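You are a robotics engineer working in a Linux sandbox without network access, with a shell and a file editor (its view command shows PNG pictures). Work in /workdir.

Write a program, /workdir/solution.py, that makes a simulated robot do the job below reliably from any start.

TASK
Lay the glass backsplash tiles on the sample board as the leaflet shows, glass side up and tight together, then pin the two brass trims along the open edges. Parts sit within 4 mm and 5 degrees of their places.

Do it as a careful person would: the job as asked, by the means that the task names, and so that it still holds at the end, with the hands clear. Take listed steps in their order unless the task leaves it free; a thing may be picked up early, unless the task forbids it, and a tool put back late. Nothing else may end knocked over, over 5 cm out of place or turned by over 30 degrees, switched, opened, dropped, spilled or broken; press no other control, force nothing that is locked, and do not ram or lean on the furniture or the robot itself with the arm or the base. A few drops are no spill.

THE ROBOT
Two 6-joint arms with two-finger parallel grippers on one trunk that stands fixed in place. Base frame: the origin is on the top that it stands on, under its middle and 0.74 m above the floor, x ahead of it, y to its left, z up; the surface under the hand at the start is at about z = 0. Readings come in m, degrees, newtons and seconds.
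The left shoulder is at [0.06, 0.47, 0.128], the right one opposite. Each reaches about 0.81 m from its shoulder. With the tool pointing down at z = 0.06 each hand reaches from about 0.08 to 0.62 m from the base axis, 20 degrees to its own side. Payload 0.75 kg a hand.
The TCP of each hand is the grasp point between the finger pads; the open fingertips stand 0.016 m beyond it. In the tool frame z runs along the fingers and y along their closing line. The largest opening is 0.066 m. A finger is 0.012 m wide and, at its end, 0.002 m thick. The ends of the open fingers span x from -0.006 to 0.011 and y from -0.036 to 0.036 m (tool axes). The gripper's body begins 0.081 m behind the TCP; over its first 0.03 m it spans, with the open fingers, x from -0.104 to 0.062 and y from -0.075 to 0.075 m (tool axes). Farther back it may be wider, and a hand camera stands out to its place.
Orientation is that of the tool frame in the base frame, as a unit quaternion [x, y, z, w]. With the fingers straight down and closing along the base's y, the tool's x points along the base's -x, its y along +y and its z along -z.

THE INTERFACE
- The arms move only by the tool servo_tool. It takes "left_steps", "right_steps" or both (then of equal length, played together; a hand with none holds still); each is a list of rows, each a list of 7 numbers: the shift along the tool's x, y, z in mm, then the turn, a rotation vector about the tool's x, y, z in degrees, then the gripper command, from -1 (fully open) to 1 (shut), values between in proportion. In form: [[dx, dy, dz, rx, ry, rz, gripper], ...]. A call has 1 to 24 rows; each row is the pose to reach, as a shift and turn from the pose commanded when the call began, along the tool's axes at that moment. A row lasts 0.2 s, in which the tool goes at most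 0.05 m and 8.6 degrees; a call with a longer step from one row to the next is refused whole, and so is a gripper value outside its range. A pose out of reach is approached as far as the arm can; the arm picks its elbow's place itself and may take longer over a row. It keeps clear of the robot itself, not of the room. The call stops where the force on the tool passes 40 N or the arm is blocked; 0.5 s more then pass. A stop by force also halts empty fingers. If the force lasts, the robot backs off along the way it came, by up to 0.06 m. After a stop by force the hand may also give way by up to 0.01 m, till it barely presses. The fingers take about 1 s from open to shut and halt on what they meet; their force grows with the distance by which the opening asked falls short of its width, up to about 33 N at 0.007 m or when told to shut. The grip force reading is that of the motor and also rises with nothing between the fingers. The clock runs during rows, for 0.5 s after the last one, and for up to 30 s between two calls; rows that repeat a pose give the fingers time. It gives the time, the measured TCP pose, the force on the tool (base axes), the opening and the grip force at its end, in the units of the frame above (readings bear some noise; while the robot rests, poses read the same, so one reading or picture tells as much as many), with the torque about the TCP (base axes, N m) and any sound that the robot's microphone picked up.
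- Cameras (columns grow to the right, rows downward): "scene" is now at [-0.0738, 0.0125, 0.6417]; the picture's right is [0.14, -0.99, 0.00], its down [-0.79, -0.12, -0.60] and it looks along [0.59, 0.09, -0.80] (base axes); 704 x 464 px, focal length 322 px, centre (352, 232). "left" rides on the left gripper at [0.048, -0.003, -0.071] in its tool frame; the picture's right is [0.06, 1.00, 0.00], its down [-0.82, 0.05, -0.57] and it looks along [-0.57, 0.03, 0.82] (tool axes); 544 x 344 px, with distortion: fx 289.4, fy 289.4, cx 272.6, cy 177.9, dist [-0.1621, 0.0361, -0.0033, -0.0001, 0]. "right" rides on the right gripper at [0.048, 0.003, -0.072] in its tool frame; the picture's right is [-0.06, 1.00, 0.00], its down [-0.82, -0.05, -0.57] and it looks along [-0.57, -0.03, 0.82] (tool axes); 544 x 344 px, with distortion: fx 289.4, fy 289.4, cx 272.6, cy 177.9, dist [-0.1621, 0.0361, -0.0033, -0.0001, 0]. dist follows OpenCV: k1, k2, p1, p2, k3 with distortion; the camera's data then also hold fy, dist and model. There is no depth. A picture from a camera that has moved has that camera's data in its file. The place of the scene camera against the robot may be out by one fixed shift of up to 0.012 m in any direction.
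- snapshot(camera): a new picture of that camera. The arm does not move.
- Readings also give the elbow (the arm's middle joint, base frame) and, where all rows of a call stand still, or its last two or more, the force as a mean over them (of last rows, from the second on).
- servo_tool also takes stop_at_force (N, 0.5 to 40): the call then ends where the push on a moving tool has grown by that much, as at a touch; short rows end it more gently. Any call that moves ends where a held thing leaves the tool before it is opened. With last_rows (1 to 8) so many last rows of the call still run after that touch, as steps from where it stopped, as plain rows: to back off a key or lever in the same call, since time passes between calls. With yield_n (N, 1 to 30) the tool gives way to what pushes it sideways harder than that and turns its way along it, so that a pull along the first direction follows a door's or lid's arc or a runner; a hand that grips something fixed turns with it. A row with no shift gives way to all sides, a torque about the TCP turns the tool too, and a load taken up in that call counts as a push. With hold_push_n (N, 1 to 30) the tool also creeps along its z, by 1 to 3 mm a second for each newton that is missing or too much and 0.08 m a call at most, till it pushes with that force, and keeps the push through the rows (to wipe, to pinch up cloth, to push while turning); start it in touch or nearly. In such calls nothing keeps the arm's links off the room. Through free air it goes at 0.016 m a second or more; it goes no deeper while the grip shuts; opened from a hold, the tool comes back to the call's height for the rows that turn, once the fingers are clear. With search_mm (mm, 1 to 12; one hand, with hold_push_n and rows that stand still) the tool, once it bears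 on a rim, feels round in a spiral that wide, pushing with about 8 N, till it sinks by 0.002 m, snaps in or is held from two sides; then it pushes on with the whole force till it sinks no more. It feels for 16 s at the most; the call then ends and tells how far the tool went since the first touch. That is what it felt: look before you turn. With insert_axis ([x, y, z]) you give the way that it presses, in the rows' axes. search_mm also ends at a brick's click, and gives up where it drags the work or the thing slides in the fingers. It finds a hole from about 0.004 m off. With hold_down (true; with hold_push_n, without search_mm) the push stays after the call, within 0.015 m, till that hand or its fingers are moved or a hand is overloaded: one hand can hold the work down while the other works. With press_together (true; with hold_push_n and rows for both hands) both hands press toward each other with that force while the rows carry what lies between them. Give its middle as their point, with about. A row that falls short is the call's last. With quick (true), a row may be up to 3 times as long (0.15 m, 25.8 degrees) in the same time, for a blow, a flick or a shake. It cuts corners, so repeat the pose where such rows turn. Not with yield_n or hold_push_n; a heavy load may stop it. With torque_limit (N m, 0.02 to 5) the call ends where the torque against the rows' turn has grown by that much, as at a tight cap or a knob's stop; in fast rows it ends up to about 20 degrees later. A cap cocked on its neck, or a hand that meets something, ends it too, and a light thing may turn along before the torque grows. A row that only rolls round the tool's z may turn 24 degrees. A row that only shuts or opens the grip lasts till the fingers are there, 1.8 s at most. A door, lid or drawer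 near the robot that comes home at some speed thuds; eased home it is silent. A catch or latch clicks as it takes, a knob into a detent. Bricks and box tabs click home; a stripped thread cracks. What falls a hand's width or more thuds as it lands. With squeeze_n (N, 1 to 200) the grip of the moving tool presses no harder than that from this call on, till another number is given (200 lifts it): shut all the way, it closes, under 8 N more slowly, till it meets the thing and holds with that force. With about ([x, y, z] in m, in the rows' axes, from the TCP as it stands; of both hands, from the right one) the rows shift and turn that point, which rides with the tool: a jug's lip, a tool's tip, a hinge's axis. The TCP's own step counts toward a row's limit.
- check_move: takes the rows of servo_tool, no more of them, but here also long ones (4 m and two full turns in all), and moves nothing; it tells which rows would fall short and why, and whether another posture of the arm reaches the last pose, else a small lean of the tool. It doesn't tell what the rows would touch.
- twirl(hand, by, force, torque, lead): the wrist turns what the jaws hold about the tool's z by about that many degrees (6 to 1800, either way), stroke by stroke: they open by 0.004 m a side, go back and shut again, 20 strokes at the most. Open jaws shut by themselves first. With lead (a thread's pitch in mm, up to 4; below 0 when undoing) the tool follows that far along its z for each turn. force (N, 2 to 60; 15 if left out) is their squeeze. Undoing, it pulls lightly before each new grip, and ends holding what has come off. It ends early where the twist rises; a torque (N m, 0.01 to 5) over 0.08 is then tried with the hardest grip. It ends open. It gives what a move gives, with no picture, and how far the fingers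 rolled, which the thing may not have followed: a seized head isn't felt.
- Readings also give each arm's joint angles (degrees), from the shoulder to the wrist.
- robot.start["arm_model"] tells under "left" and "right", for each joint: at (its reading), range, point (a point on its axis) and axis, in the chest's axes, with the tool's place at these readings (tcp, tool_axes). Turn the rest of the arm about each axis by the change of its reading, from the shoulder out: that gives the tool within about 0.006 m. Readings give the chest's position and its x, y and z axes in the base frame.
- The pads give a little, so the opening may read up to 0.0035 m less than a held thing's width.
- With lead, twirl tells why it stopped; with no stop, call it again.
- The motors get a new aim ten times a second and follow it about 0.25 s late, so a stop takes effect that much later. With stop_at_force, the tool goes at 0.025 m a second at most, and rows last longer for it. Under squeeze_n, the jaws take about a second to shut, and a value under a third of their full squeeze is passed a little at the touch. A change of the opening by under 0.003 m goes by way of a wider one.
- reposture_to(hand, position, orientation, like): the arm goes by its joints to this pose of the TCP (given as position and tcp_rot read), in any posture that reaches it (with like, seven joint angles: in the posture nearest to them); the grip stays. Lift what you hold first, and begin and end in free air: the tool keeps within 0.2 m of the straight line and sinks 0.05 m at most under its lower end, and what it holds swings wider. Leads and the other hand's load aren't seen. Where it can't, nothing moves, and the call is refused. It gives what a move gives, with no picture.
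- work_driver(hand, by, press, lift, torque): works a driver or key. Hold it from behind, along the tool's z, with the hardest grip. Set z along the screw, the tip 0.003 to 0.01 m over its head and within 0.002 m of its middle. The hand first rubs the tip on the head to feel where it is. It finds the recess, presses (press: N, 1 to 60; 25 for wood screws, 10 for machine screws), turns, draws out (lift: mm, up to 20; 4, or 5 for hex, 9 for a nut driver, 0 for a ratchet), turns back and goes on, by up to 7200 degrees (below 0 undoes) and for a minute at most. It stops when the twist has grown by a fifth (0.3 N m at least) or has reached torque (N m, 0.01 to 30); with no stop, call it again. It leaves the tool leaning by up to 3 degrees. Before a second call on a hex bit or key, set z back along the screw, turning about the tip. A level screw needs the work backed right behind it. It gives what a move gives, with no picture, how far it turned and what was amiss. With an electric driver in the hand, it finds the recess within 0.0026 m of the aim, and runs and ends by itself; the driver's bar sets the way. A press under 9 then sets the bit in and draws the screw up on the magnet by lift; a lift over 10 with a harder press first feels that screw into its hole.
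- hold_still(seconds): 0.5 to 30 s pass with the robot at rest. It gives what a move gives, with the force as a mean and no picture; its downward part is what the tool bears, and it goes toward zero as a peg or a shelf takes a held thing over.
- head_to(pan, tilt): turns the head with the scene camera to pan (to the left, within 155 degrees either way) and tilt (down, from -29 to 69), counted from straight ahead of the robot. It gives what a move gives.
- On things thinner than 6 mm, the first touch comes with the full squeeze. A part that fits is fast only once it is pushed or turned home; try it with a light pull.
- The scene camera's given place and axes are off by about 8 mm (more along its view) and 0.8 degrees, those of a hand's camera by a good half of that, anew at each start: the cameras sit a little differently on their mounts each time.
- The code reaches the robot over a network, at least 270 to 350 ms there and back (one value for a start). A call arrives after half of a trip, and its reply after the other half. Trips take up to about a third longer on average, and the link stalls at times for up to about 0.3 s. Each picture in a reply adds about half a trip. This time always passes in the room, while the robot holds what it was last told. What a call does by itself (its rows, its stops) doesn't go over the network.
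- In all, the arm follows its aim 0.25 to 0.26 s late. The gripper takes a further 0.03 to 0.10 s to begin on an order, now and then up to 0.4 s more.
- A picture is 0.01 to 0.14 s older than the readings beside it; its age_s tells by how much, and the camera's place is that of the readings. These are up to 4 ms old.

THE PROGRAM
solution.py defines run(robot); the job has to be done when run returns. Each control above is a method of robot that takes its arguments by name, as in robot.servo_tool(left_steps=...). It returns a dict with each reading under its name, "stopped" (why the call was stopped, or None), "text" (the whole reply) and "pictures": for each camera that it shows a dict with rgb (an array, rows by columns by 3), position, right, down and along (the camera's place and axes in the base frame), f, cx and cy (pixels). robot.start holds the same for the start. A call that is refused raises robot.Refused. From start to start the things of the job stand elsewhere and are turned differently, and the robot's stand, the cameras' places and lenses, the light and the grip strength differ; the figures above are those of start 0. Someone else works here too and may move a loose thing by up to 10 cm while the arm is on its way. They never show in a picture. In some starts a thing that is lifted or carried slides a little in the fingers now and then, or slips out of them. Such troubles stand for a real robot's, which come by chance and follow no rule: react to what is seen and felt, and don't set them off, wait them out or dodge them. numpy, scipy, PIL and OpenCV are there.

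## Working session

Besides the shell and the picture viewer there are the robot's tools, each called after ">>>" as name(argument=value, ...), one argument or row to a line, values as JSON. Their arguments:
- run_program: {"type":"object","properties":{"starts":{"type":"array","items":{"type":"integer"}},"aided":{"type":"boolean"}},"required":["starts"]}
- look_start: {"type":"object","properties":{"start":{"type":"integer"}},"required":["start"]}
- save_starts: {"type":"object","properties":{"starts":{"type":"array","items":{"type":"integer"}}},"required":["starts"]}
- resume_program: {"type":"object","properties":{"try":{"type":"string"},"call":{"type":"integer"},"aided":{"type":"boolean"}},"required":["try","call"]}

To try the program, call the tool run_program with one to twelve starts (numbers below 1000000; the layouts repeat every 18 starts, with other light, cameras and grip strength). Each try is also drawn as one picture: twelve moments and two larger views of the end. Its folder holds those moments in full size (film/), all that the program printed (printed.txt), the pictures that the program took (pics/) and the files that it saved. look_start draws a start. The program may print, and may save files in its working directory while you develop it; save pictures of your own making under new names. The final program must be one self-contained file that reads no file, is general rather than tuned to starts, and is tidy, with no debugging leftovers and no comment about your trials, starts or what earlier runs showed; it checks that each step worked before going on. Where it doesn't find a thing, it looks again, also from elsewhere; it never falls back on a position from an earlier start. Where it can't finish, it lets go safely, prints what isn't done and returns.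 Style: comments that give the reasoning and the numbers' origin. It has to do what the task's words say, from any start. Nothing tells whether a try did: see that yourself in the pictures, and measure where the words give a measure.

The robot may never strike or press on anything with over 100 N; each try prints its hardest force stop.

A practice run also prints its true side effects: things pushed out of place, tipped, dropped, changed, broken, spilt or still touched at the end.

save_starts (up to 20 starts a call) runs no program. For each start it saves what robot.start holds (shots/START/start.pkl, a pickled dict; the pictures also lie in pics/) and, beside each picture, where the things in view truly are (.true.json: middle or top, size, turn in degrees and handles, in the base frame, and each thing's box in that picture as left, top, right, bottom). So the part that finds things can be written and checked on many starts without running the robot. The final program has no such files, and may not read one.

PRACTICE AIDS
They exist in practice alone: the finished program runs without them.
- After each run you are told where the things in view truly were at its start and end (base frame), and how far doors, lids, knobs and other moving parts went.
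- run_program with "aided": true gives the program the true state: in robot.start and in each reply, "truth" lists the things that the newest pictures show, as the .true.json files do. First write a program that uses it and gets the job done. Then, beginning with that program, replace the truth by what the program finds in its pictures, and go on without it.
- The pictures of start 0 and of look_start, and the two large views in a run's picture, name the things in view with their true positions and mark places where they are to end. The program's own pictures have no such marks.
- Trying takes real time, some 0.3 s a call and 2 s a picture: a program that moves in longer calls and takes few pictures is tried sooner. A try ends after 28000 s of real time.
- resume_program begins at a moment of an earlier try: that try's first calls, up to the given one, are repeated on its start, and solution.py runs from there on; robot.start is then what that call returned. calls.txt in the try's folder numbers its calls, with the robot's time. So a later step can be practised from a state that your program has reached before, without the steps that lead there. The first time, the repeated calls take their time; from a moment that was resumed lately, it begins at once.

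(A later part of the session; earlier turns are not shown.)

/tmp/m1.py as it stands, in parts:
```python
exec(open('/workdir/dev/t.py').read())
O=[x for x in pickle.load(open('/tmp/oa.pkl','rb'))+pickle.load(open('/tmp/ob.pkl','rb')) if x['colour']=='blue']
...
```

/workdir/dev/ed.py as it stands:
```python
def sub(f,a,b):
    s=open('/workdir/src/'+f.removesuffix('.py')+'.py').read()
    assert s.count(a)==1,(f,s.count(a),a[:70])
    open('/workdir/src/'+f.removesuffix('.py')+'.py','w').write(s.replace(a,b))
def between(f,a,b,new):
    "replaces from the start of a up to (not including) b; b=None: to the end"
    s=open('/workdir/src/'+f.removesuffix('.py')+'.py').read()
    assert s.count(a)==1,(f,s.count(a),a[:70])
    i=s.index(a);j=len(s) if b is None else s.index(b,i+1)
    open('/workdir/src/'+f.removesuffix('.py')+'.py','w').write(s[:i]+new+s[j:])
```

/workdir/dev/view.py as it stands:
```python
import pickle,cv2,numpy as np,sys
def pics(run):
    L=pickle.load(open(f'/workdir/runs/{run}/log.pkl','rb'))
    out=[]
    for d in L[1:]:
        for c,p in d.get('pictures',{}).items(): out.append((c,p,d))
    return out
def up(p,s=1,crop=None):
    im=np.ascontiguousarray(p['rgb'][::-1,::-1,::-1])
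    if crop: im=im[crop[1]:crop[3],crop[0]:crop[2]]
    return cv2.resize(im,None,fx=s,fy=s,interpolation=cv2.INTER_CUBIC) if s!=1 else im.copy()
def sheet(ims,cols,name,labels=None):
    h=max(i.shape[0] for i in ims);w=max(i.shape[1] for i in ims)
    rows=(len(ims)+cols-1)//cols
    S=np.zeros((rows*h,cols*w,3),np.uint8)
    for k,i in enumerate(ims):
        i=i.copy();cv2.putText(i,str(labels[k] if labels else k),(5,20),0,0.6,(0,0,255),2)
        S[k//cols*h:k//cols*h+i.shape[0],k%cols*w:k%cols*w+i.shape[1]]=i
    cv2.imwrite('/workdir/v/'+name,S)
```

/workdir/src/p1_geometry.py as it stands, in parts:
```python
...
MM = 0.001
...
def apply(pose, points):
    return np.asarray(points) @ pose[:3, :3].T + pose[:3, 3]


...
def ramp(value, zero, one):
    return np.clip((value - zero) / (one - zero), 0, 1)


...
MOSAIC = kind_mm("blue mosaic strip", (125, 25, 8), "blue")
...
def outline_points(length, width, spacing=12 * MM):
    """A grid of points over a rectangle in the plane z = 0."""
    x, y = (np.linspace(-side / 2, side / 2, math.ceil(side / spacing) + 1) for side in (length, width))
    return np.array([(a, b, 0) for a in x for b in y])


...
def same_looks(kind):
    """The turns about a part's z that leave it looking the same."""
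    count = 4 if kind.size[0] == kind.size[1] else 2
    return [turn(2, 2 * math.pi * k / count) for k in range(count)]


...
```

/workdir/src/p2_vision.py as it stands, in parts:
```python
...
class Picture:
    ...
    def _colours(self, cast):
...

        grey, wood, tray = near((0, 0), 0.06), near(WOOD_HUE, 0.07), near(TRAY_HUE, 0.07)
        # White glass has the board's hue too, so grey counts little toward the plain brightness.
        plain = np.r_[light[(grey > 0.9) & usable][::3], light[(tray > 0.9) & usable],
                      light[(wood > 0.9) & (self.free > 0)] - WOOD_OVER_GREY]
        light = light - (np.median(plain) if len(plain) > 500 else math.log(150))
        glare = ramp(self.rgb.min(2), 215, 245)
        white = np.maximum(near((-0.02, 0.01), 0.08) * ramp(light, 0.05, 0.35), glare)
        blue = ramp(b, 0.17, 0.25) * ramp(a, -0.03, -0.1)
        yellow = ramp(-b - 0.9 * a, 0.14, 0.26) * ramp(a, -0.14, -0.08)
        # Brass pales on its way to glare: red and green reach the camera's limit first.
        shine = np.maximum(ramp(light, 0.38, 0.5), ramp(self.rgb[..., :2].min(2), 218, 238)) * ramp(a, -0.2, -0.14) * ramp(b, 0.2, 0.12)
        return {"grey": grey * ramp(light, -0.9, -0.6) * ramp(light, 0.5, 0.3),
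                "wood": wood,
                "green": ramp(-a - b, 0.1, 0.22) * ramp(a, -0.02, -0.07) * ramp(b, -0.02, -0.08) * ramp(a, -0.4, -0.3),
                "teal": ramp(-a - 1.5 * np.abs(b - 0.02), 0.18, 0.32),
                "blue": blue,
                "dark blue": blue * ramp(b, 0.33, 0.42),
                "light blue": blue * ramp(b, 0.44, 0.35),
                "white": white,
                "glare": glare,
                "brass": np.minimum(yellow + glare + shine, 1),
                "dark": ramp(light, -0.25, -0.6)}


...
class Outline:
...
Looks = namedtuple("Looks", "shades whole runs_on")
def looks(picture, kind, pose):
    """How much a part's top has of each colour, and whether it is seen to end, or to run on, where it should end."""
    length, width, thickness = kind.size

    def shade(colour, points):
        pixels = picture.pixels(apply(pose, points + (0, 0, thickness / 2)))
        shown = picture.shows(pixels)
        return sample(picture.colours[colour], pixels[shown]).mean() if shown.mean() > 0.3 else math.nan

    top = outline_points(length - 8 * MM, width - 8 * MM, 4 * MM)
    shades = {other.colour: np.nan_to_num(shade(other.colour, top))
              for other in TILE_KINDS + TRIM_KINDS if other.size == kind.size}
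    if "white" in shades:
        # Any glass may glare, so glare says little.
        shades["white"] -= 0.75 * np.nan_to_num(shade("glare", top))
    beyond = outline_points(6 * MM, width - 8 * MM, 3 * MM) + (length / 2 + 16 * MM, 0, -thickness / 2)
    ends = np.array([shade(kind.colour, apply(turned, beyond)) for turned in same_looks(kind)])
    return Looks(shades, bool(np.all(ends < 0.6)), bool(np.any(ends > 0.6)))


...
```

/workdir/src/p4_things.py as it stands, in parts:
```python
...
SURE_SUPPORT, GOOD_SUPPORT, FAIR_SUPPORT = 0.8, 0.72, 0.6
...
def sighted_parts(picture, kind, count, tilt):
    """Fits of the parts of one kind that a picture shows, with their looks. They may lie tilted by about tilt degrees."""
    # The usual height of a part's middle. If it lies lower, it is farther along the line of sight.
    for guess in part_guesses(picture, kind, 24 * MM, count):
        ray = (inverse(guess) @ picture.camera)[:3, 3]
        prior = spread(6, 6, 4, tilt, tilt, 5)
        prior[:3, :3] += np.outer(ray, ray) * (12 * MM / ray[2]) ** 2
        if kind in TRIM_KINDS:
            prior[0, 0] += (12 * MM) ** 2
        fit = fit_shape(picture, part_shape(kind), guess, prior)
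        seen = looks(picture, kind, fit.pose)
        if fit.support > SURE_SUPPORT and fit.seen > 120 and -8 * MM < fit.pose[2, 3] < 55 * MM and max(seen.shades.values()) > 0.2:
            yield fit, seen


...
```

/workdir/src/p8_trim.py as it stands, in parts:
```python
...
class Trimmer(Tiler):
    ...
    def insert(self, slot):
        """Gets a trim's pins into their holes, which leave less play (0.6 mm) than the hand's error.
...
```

View /workdir/v/a.png

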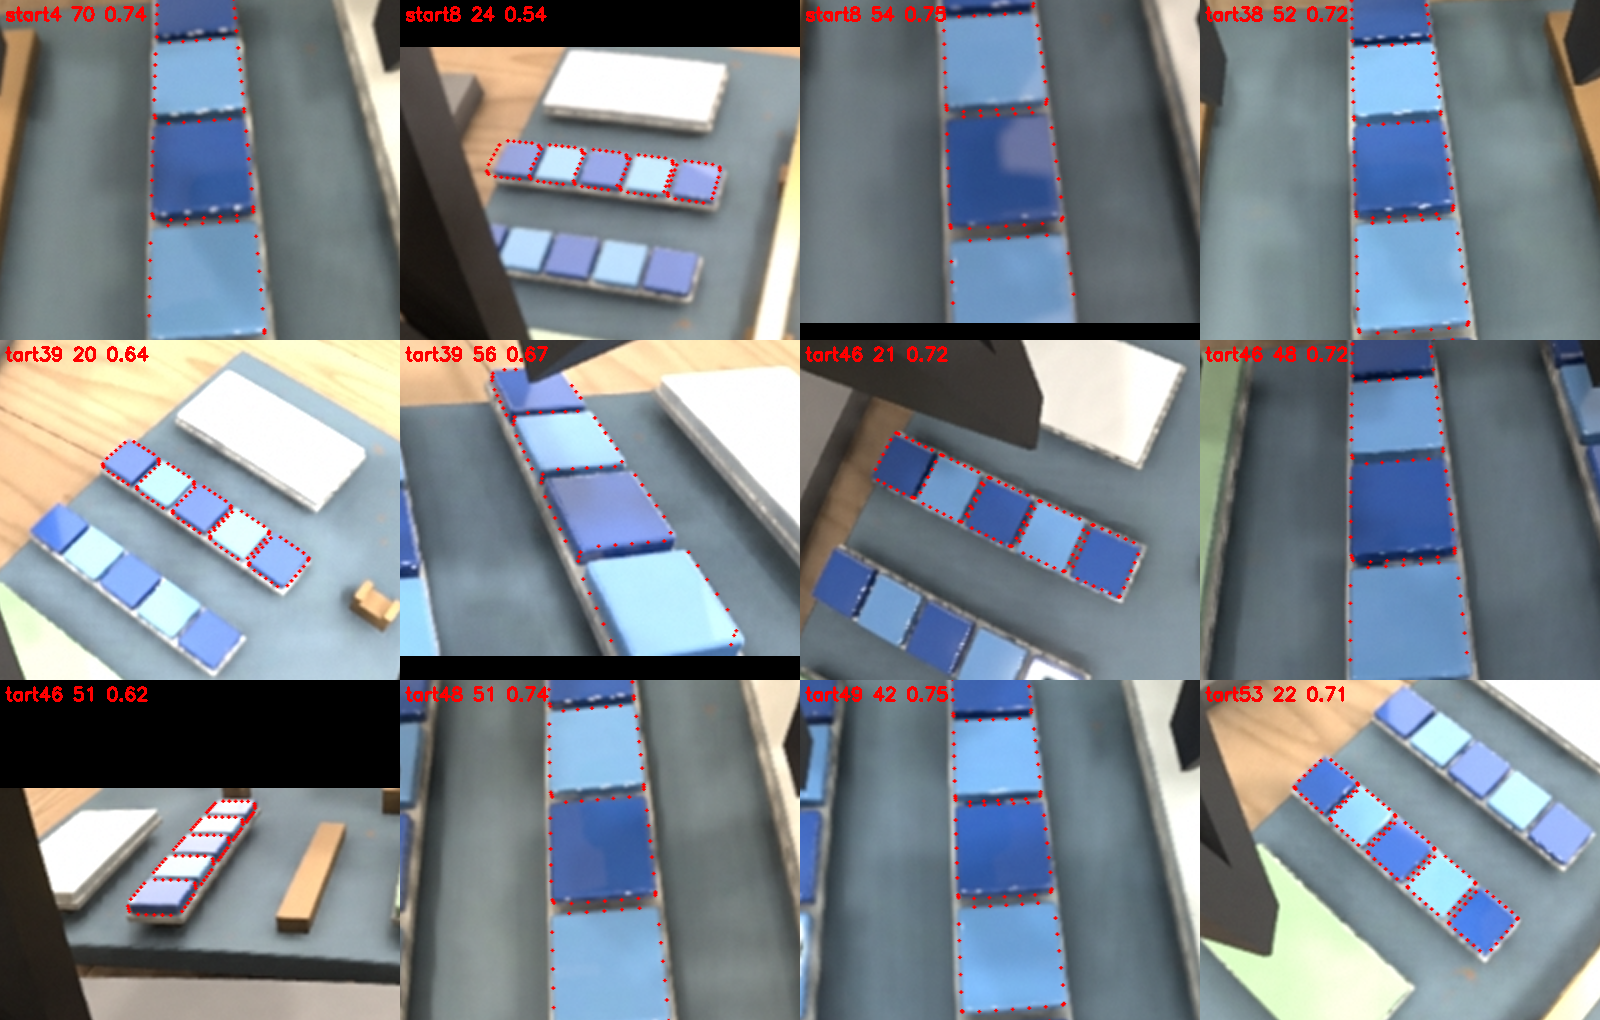

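```bash
cd /workdir; export OMP_NUM_THREADS=1; python3 - <<'E'
import sys; sys.path.insert(0,'/workdir/dev')
from ed import *
f='p2_vision'
sub(f,'''        blue = ramp(b, 0.17, 0.25) * ramp(a, -0.03, -0.1)
''','''        # Where the blue channel is at the camera's limit, blue glass turns a pale cyan.
        clipped = ramp(self.rgb[..., 2], 238, 248) * ramp(b, 0, 0.06) * (1 - glare)
        blue = np.maximum(ramp(b, 0.17, 0.25), clipped) * ramp(a, -0.03, -0.1)
''')
sub(f,'''blue * ramp(b, 0.33, 0.42),''','''blue * ramp(a + b, 0.0, 0.07),''')
sub(f,'''blue * ramp(b, 0.44, 0.35),''','''blue * ramp(a + b, 0.09, 0.02),''')
between(f,"    beyond = outline_points(6 * MM","    return Looks(",'''    # Glare gives the table a part's colour too, so what lies beyond an end counts against what lies beside that.
    beyond = outline_points(6 * MM, width - 8 * MM, 3 * MM) + (length / 2 + 16 * MM, 0, -thickness / 2)
    ends = np.array([shade(kind.colour, apply(turned, beyond))
                     - min(np.nan_to_num(shade(kind.colour, apply(turned, beyond + (0, side * (width + 8 * MM), 0)))) for side in (-1, 1))
                     for turned in same_looks(kind)])
''')
f='p4_things'
sub(f,'''        if fit.support > SURE_SUPPORT and fit.seen > 120''','''        # The mosaic's many short edges never all show, and chance doesn't make such a pattern.
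        sure = fit.support > (GOOD_SUPPORT if kind == MOSAIC else SURE_SUPPORT)
        if sure and fit.seen > 120''')
E
timeout 400 python3 /tmp/m1.py; python3 dev/show.py 024_start14 38,39,41,42,024_start52/55,024_start14/47 3 1
```

```text
true [0.72 0.77 0.81 0.85 0.89] alias25 [0.48 0.64 0.71] alias50 [0.79 0.99 1.  ]
dark B<248 294 a [-0.59 -0.41 -0.17] b [0.37 0.44 0.58 0.63 0.64] class [0.85 1.   1.  ] G [ 73.52 100.99 150.92]
dark sat 15 a [-0.32 -0.2  -0.06] b [0.07 0.11 0.34 0.43 0.47] class [0.04 0.66 0.98] G [164.99 190.8  249.11]
light B<248 183 a [-0.39 -0.35 -0.26] b [0.25 0.28 0.31 0.32 0.32] class [1. 1. 1.] G [129.69 168.13 195.17]
light sat 52 a [-0.38 -0.3  -0.08] b [0.04 0.06 0.19 0.3  0.32] class [0.25 0.99 1.  ] G [192.32 223.89 254.72]
```

```bash
cd /workdir && ls && wc -l src/*.py
```

```text
__pycache__
build.sh
dev
old
pics
runs
shots
solution.py
src
start0
v
   140 src/debug.py
   279 src/p1_geometry.py
   470 src/p2_vision.py
   169 src/p3_arm.py
   234 src/p4_things.py
   286 src/p5_plan.py
   246 src/p6_bench.py
   282 src/p7_job.py
   180 src/p8_trim.py
    60 src/p9_run.py
  2346 total
```

```bash
cd /workdir && cat src/p1_geometry.py
```

```text
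import contextlib
import functools
import itertools
import math
import re
from collections import Counter, namedtuple

import cv2
import numpy as np
from scipy.spatial.transform import Rotation

MM = 0.001
DEG = math.pi / 180


# ---------------------------------------------------------------------------
# Poses: 4 x 4 matrices in metres
# ---------------------------------------------------------------------------

def shift(x=0.0, y=0.0, z=0.0):
    pose = np.eye(4)
    pose[:3, 3] = x, y, z
    return pose


def turn(axis, angle):
    """A turn about x (0), y (1) or z (2)."""
    i, j = (axis + 1) % 3, (axis + 2) % 3
    pose = np.eye(4)
    pose[i, i] = pose[j, j] = math.cos(angle)
    pose[j, i] = math.sin(angle)
    pose[i, j] = -pose[j, i]
    return pose


def inverse(pose):
    back = np.eye(4)
    back[:3, :3] = pose[:3, :3].T
    back[:3, 3] = -pose[:3, :3].T @ pose[:3, 3]
    return back


def apply(pose, points):
    return np.asarray(points) @ pose[:3, :3].T + pose[:3, 3]


def to_pose(step):
    """The pose of a step, which is a shift followed by a rotation vector."""
    pose = shift(*step[:3])
    pose[:3, :3] = Rotation.from_rotvec(step[3:]).as_matrix()
    return pose


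def to_step(pose):
    return np.r_[pose[:3, 3], Rotation.from_matrix(pose[:3, :3]).as_rotvec()]


def frame(axes, origin):
    """A pose from rounded axes (as columns), made exactly square."""
    u, _, v = np.linalg.svd(axes)
    pose = shift(*origin)
    pose[:3, :3] = u @ v
    return pose


def adjoint(pose):
    """Carries a small step from the axes of a pose to those of its parent."""
    axes = pose[:3, :3]
    return np.block([[axes, np.cross(pose[:3, 3], axes.T).T], [np.zeros((3, 3)), axes]])


def spread(*sigmas):
    """The covariance of a step from (mm, degrees) or from six such figures."""
    sigmas = np.repeat(sigmas, 6 // len(sigmas))
    return np.diag((sigmas * np.repeat([MM, DEG], 3)) ** 2)


def heading(pose):
    return math.atan2(pose[1, 0], pose[0, 0])


def level(pose):
    """The same place and heading, without any tilt."""
    return shift(*pose[:3, 3]) @ turn(2, heading(pose))


def wrap(angle):
    return (angle + math.pi) % (2 * math.pi) - math.pi


def distance(a, b):
    return float(np.linalg.norm(a[:3, 3] - b[:3, 3]))


def ramp(value, zero, one):
    return np.clip((value - zero) / (one - zero), 0, 1)


# ---------------------------------------------------------------------------
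# The things of the job. Sizes were measured in hand-camera pictures.
# ---------------------------------------------------------------------------

Box = namedtuple("Box", "low high colour")
Kind = namedtuple("Kind", "name size colour")


def box_mm(low, high, colour):
    return Box(np.array(low) * MM, np.array(high) * MM, colour)


def kind_mm(name, size, colour):
    return Kind(name, tuple(length * MM for length in size), colour)


# The board's frame lies in the middle of its top face, x to the right and y
# upward as the leaflet draws it, with the fixed brass rails at left and top.
SLAB = box_mm((-155, -122.5, -20), (155, 122.5, 0), "grey")
RAILS = [box_mm((-147, -72.5, 0), (-135, 114.5, 14), "brass"),
         box_mm((-147, 102.5, 0), (127, 114.5, 14), "brass")]
CORNER = np.array([-135, 102.5]) * MM
BOARD_TOP = 20 * MM
HOLES = np.array([(-122, -79), (90, -79), (121.5, -60), (121.5, 77)]) * MM
HOLE_RADIUS = 3.15 * MM

# A part's frame lies in its middle, x along it and z toward its show side.
GREEN = kind_mm("green tile", (100, 50, 8), "green")
GREEN_HALF = kind_mm("green half tile", (50, 50, 8), "green")
WHITE = kind_mm("white tile", (100, 50, 8), "white")
WHITE_HALF = kind_mm("white half tile", (50, 50, 8), "white")
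TEAL = kind_mm("teal tile", (100, 50, 8), "teal")
TEAL_HALF = kind_mm("teal half tile", (50, 50, 8), "teal")
MOSAIC = kind_mm("blue mosaic strip", (125, 25, 8), "blue")
LONG_TRIM = kind_mm("long brass trim", (262, 12, 14), "brass")
SHORT_TRIM = kind_mm("short brass trim", (187, 12, 14), "brass")
PIN_LENGTH, PIN_FROM_END = 9 * MM, 25 * MM

TILE_KINDS = [GREEN, GREEN_HALF, WHITE, WHITE_HALF, TEAL, TEAL_HALF, MOSAIC]
TRIM_KINDS = [SHORT_TRIM, LONG_TRIM]

# A kind of part and the pose on the board where one belongs.
Slot = namedtuple("Slot", "kind place")


def tile_rows(*rows):
    """Slots for rows of tiles from the top rail down, each from the left rail on."""
    slots, top = [], CORNER[1]
    for row in rows:
        # Pushed tight, each tile takes up half a millimetre less than its nominal size.
        lengths, width = np.array([kind.size[0] for kind in row]) - 0.5 * MM, row[0].size[1] - 0.5 * MM
        middles = CORNER[0] + np.cumsum(lengths) - lengths / 2
        slots.append([Slot(kind, shift(x, top - width / 2, kind.size[2] / 2)) for kind, x in zip(row, middles)])
        top -= width
    return slots


def trim_slot(kind, holes):
    x, y = holes[1] - holes[0]
    return Slot(kind, shift(*holes.mean(0), kind.size[2] / 2) @ turn(2, math.atan2(y, x)))


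# Steps 2 to 5 of the leaflet lay one row each.
ROWS = tile_rows((GREEN, GREEN, GREEN_HALF), (MOSAIC, MOSAIC),
                 (WHITE_HALF, WHITE, WHITE), (GREEN, TEAL, TEAL_HALF))
# Step 6 pins both trims, in no given order. The short one goes first, for
# then each trim has a stop just beyond its +x end: the top rail, the short trim.
TRIMS = [trim_slot(SHORT_TRIM, HOLES[2:]), trim_slot(LONG_TRIM, HOLES[:2])]


def part_box(kind):
    half = np.array(kind.size) / 2
    return Box(-half, half, kind.colour)


def slot_box(slot):
    corners = apply(slot.place, box_corners(part_box(slot.kind)))
    return Box(corners.min(0), corners.max(0), slot.kind.colour)


def pin_feet(kind):
    x = kind.size[0] / 2 - PIN_FROM_END
    return np.array([(sign * x, 0, -kind.size[2] / 2 - PIN_LENGTH) for sign in (-1, 1)])


def outline_points(length, width, spacing=12 * MM):
    """A grid of points over a rectangle in the plane z = 0."""
    x, y = (np.linspace(-side / 2, side / 2, math.ceil(side / spacing) + 1) for side in (length, width))
    return np.array([(a, b, 0) for a in x for b in y])


def box_corners(box):
    return np.array(list(itertools.product(*zip(box.low, box.high))))


def box_distance(box, points):
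    """How far points lie outside a box; zero within it."""
    return np.linalg.norm(np.maximum(np.maximum(box.low - points, points - box.high), 0), axis=-1)


def same_looks(kind):
    """The turns about a part's z that leave it looking the same."""
    count = 4 if kind.size[0] == kind.size[1] else 2
    return [turn(2, 2 * math.pi * k / count) for k in range(count)]


# ---------------------------------------------------------------------------
# The arms. Link lengths are those of robot.start["arm_model"].
# ---------------------------------------------------------------------------

SIDES = {"left": -1, "right": 1}
UPPER_ARM, UPPER_ARM_BEND = math.hypot(0.06, 0.3), math.atan2(0.06, 0.3)
FOREARM, WRIST_TO_TCP = 0.3, 0.1997
# "The hand" here is the middle of the fingertips' edge, with the tool's axes.
TCP_TO_HAND = shift(4.3 * MM, 0, 16 * MM)
TIP_HALF_WIDTH = 4.9 * MM
FULL_GAP = 66 * MM
POINTING_DOWN = turn(1, math.pi)
# The joints' ranges less a margin. The elbow stays bent and the wrist folded,
# clear of the postures in which small moves of the hand swing the joints.
JOINT_LOW = np.array([-150, -90, 32, -150, 20, -168]) * DEG
JOINT_HIGH = np.array([150, 66, 165, 150, 120, 168]) * DEG


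def shoulder(side):
    return np.array([0.06, -0.47 * SIDES[side], 0.1281])


def arm_frames(side, joints):
    """The poses of the elbow, the wrist and the hand."""
    elbow = (shift(*shoulder(side)) @ turn(2, joints[0]) @ turn(1, joints[1])
             @ shift(0.06, 0, 0.3) @ turn(1, joints[2]))
    wrist = elbow @ shift(z=FOREARM) @ turn(2, joints[3]) @ turn(1, joints[4])
    return elbow, wrist, wrist @ turn(2, joints[5]) @ shift(z=WRIST_TO_TCP) @ TCP_TO_HAND


def forward(side, joints):
    return arm_frames(side, joints)[2]


def backward(side, hand):
    """The joints (elbow up) that put the hand at a pose; None out of reach."""
    x, y, z = apply(hand, -TCP_TO_HAND[:3, 3] - (0, 0, WRIST_TO_TCP)) - shoulder(side)
    out = math.hypot(x, y)
    cosine = (out * out + z * z - UPPER_ARM ** 2 - FOREARM ** 2) / (2 * UPPER_ARM * FOREARM)
    if abs(cosine) > 1:
        return None
    bend = math.acos(cosine)
    swing = math.atan2(y, x)
    lift = (math.atan2(out, z) - UPPER_ARM_BEND
            - math.atan2(FOREARM * math.sin(bend), UPPER_ARM + FOREARM * cosine))
    elbow = bend + UPPER_ARM_BEND
    rest = turn(1, -lift - elbow) @ turn(2, -swing) @ hand
    return np.array([swing, lift, elbow, math.atan2(rest[1, 2], rest[0, 2]),
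                     math.acos(max(-1.0, min(1.0, rest[2, 2]))), math.atan2(rest[2, 1], -rest[2, 0])])


def given_mount(side):
    """The camera's pose on the hand as the robot reports it."""
    s = SIDES[side]
    axes = [[-0.0598 * s, -0.8157, -0.5755], [0.9982, -0.049 * s, -0.0342 * s], [0, -0.5765, 0.8171]]
    return inverse(TCP_TO_HAND) @ frame(np.array(axes), (0.048, 0.003 * s, -0.0714))


# A finger in the hand's frame (mm), y counted outward from its inner tip.
# Three straight edges of its silhouette serve to find the camera's true mount.
FINGER_EDGES = np.array([[(4.9, -0.1, 0), (-4.9, -0.1, 0)],
                         [(-4.9, -0.1, 0), (-21.55, 4.56, -46)],
                         [(4.9, 1.82, 0), (14.1, 22.2, -46)]]) * MM
FINGER_OUTLINE = np.array([(-32, 7.5, -76), (-4.9, -0.1, 0), (4.9, -0.1, 0), (4.9, 1.8, 0),
                           (14.1, 22.2, -46), (17, 27, -58), (24, 29, -62), (26, 60, -62),
                           (-4, 80, -76)]) * MM
# The gripper's body as the task gives it, and the wrist behind it.
HAND_BODY = box_mm((-108, -75, -150), (66, 75, -72), None)
WRIST = box_mm((-40, -40, -250), (40, 40, -150), None)


def on_finger(points, gap, sign):
    return (points + (0, gap / 2, 0)) * (1, sign, 1)
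```

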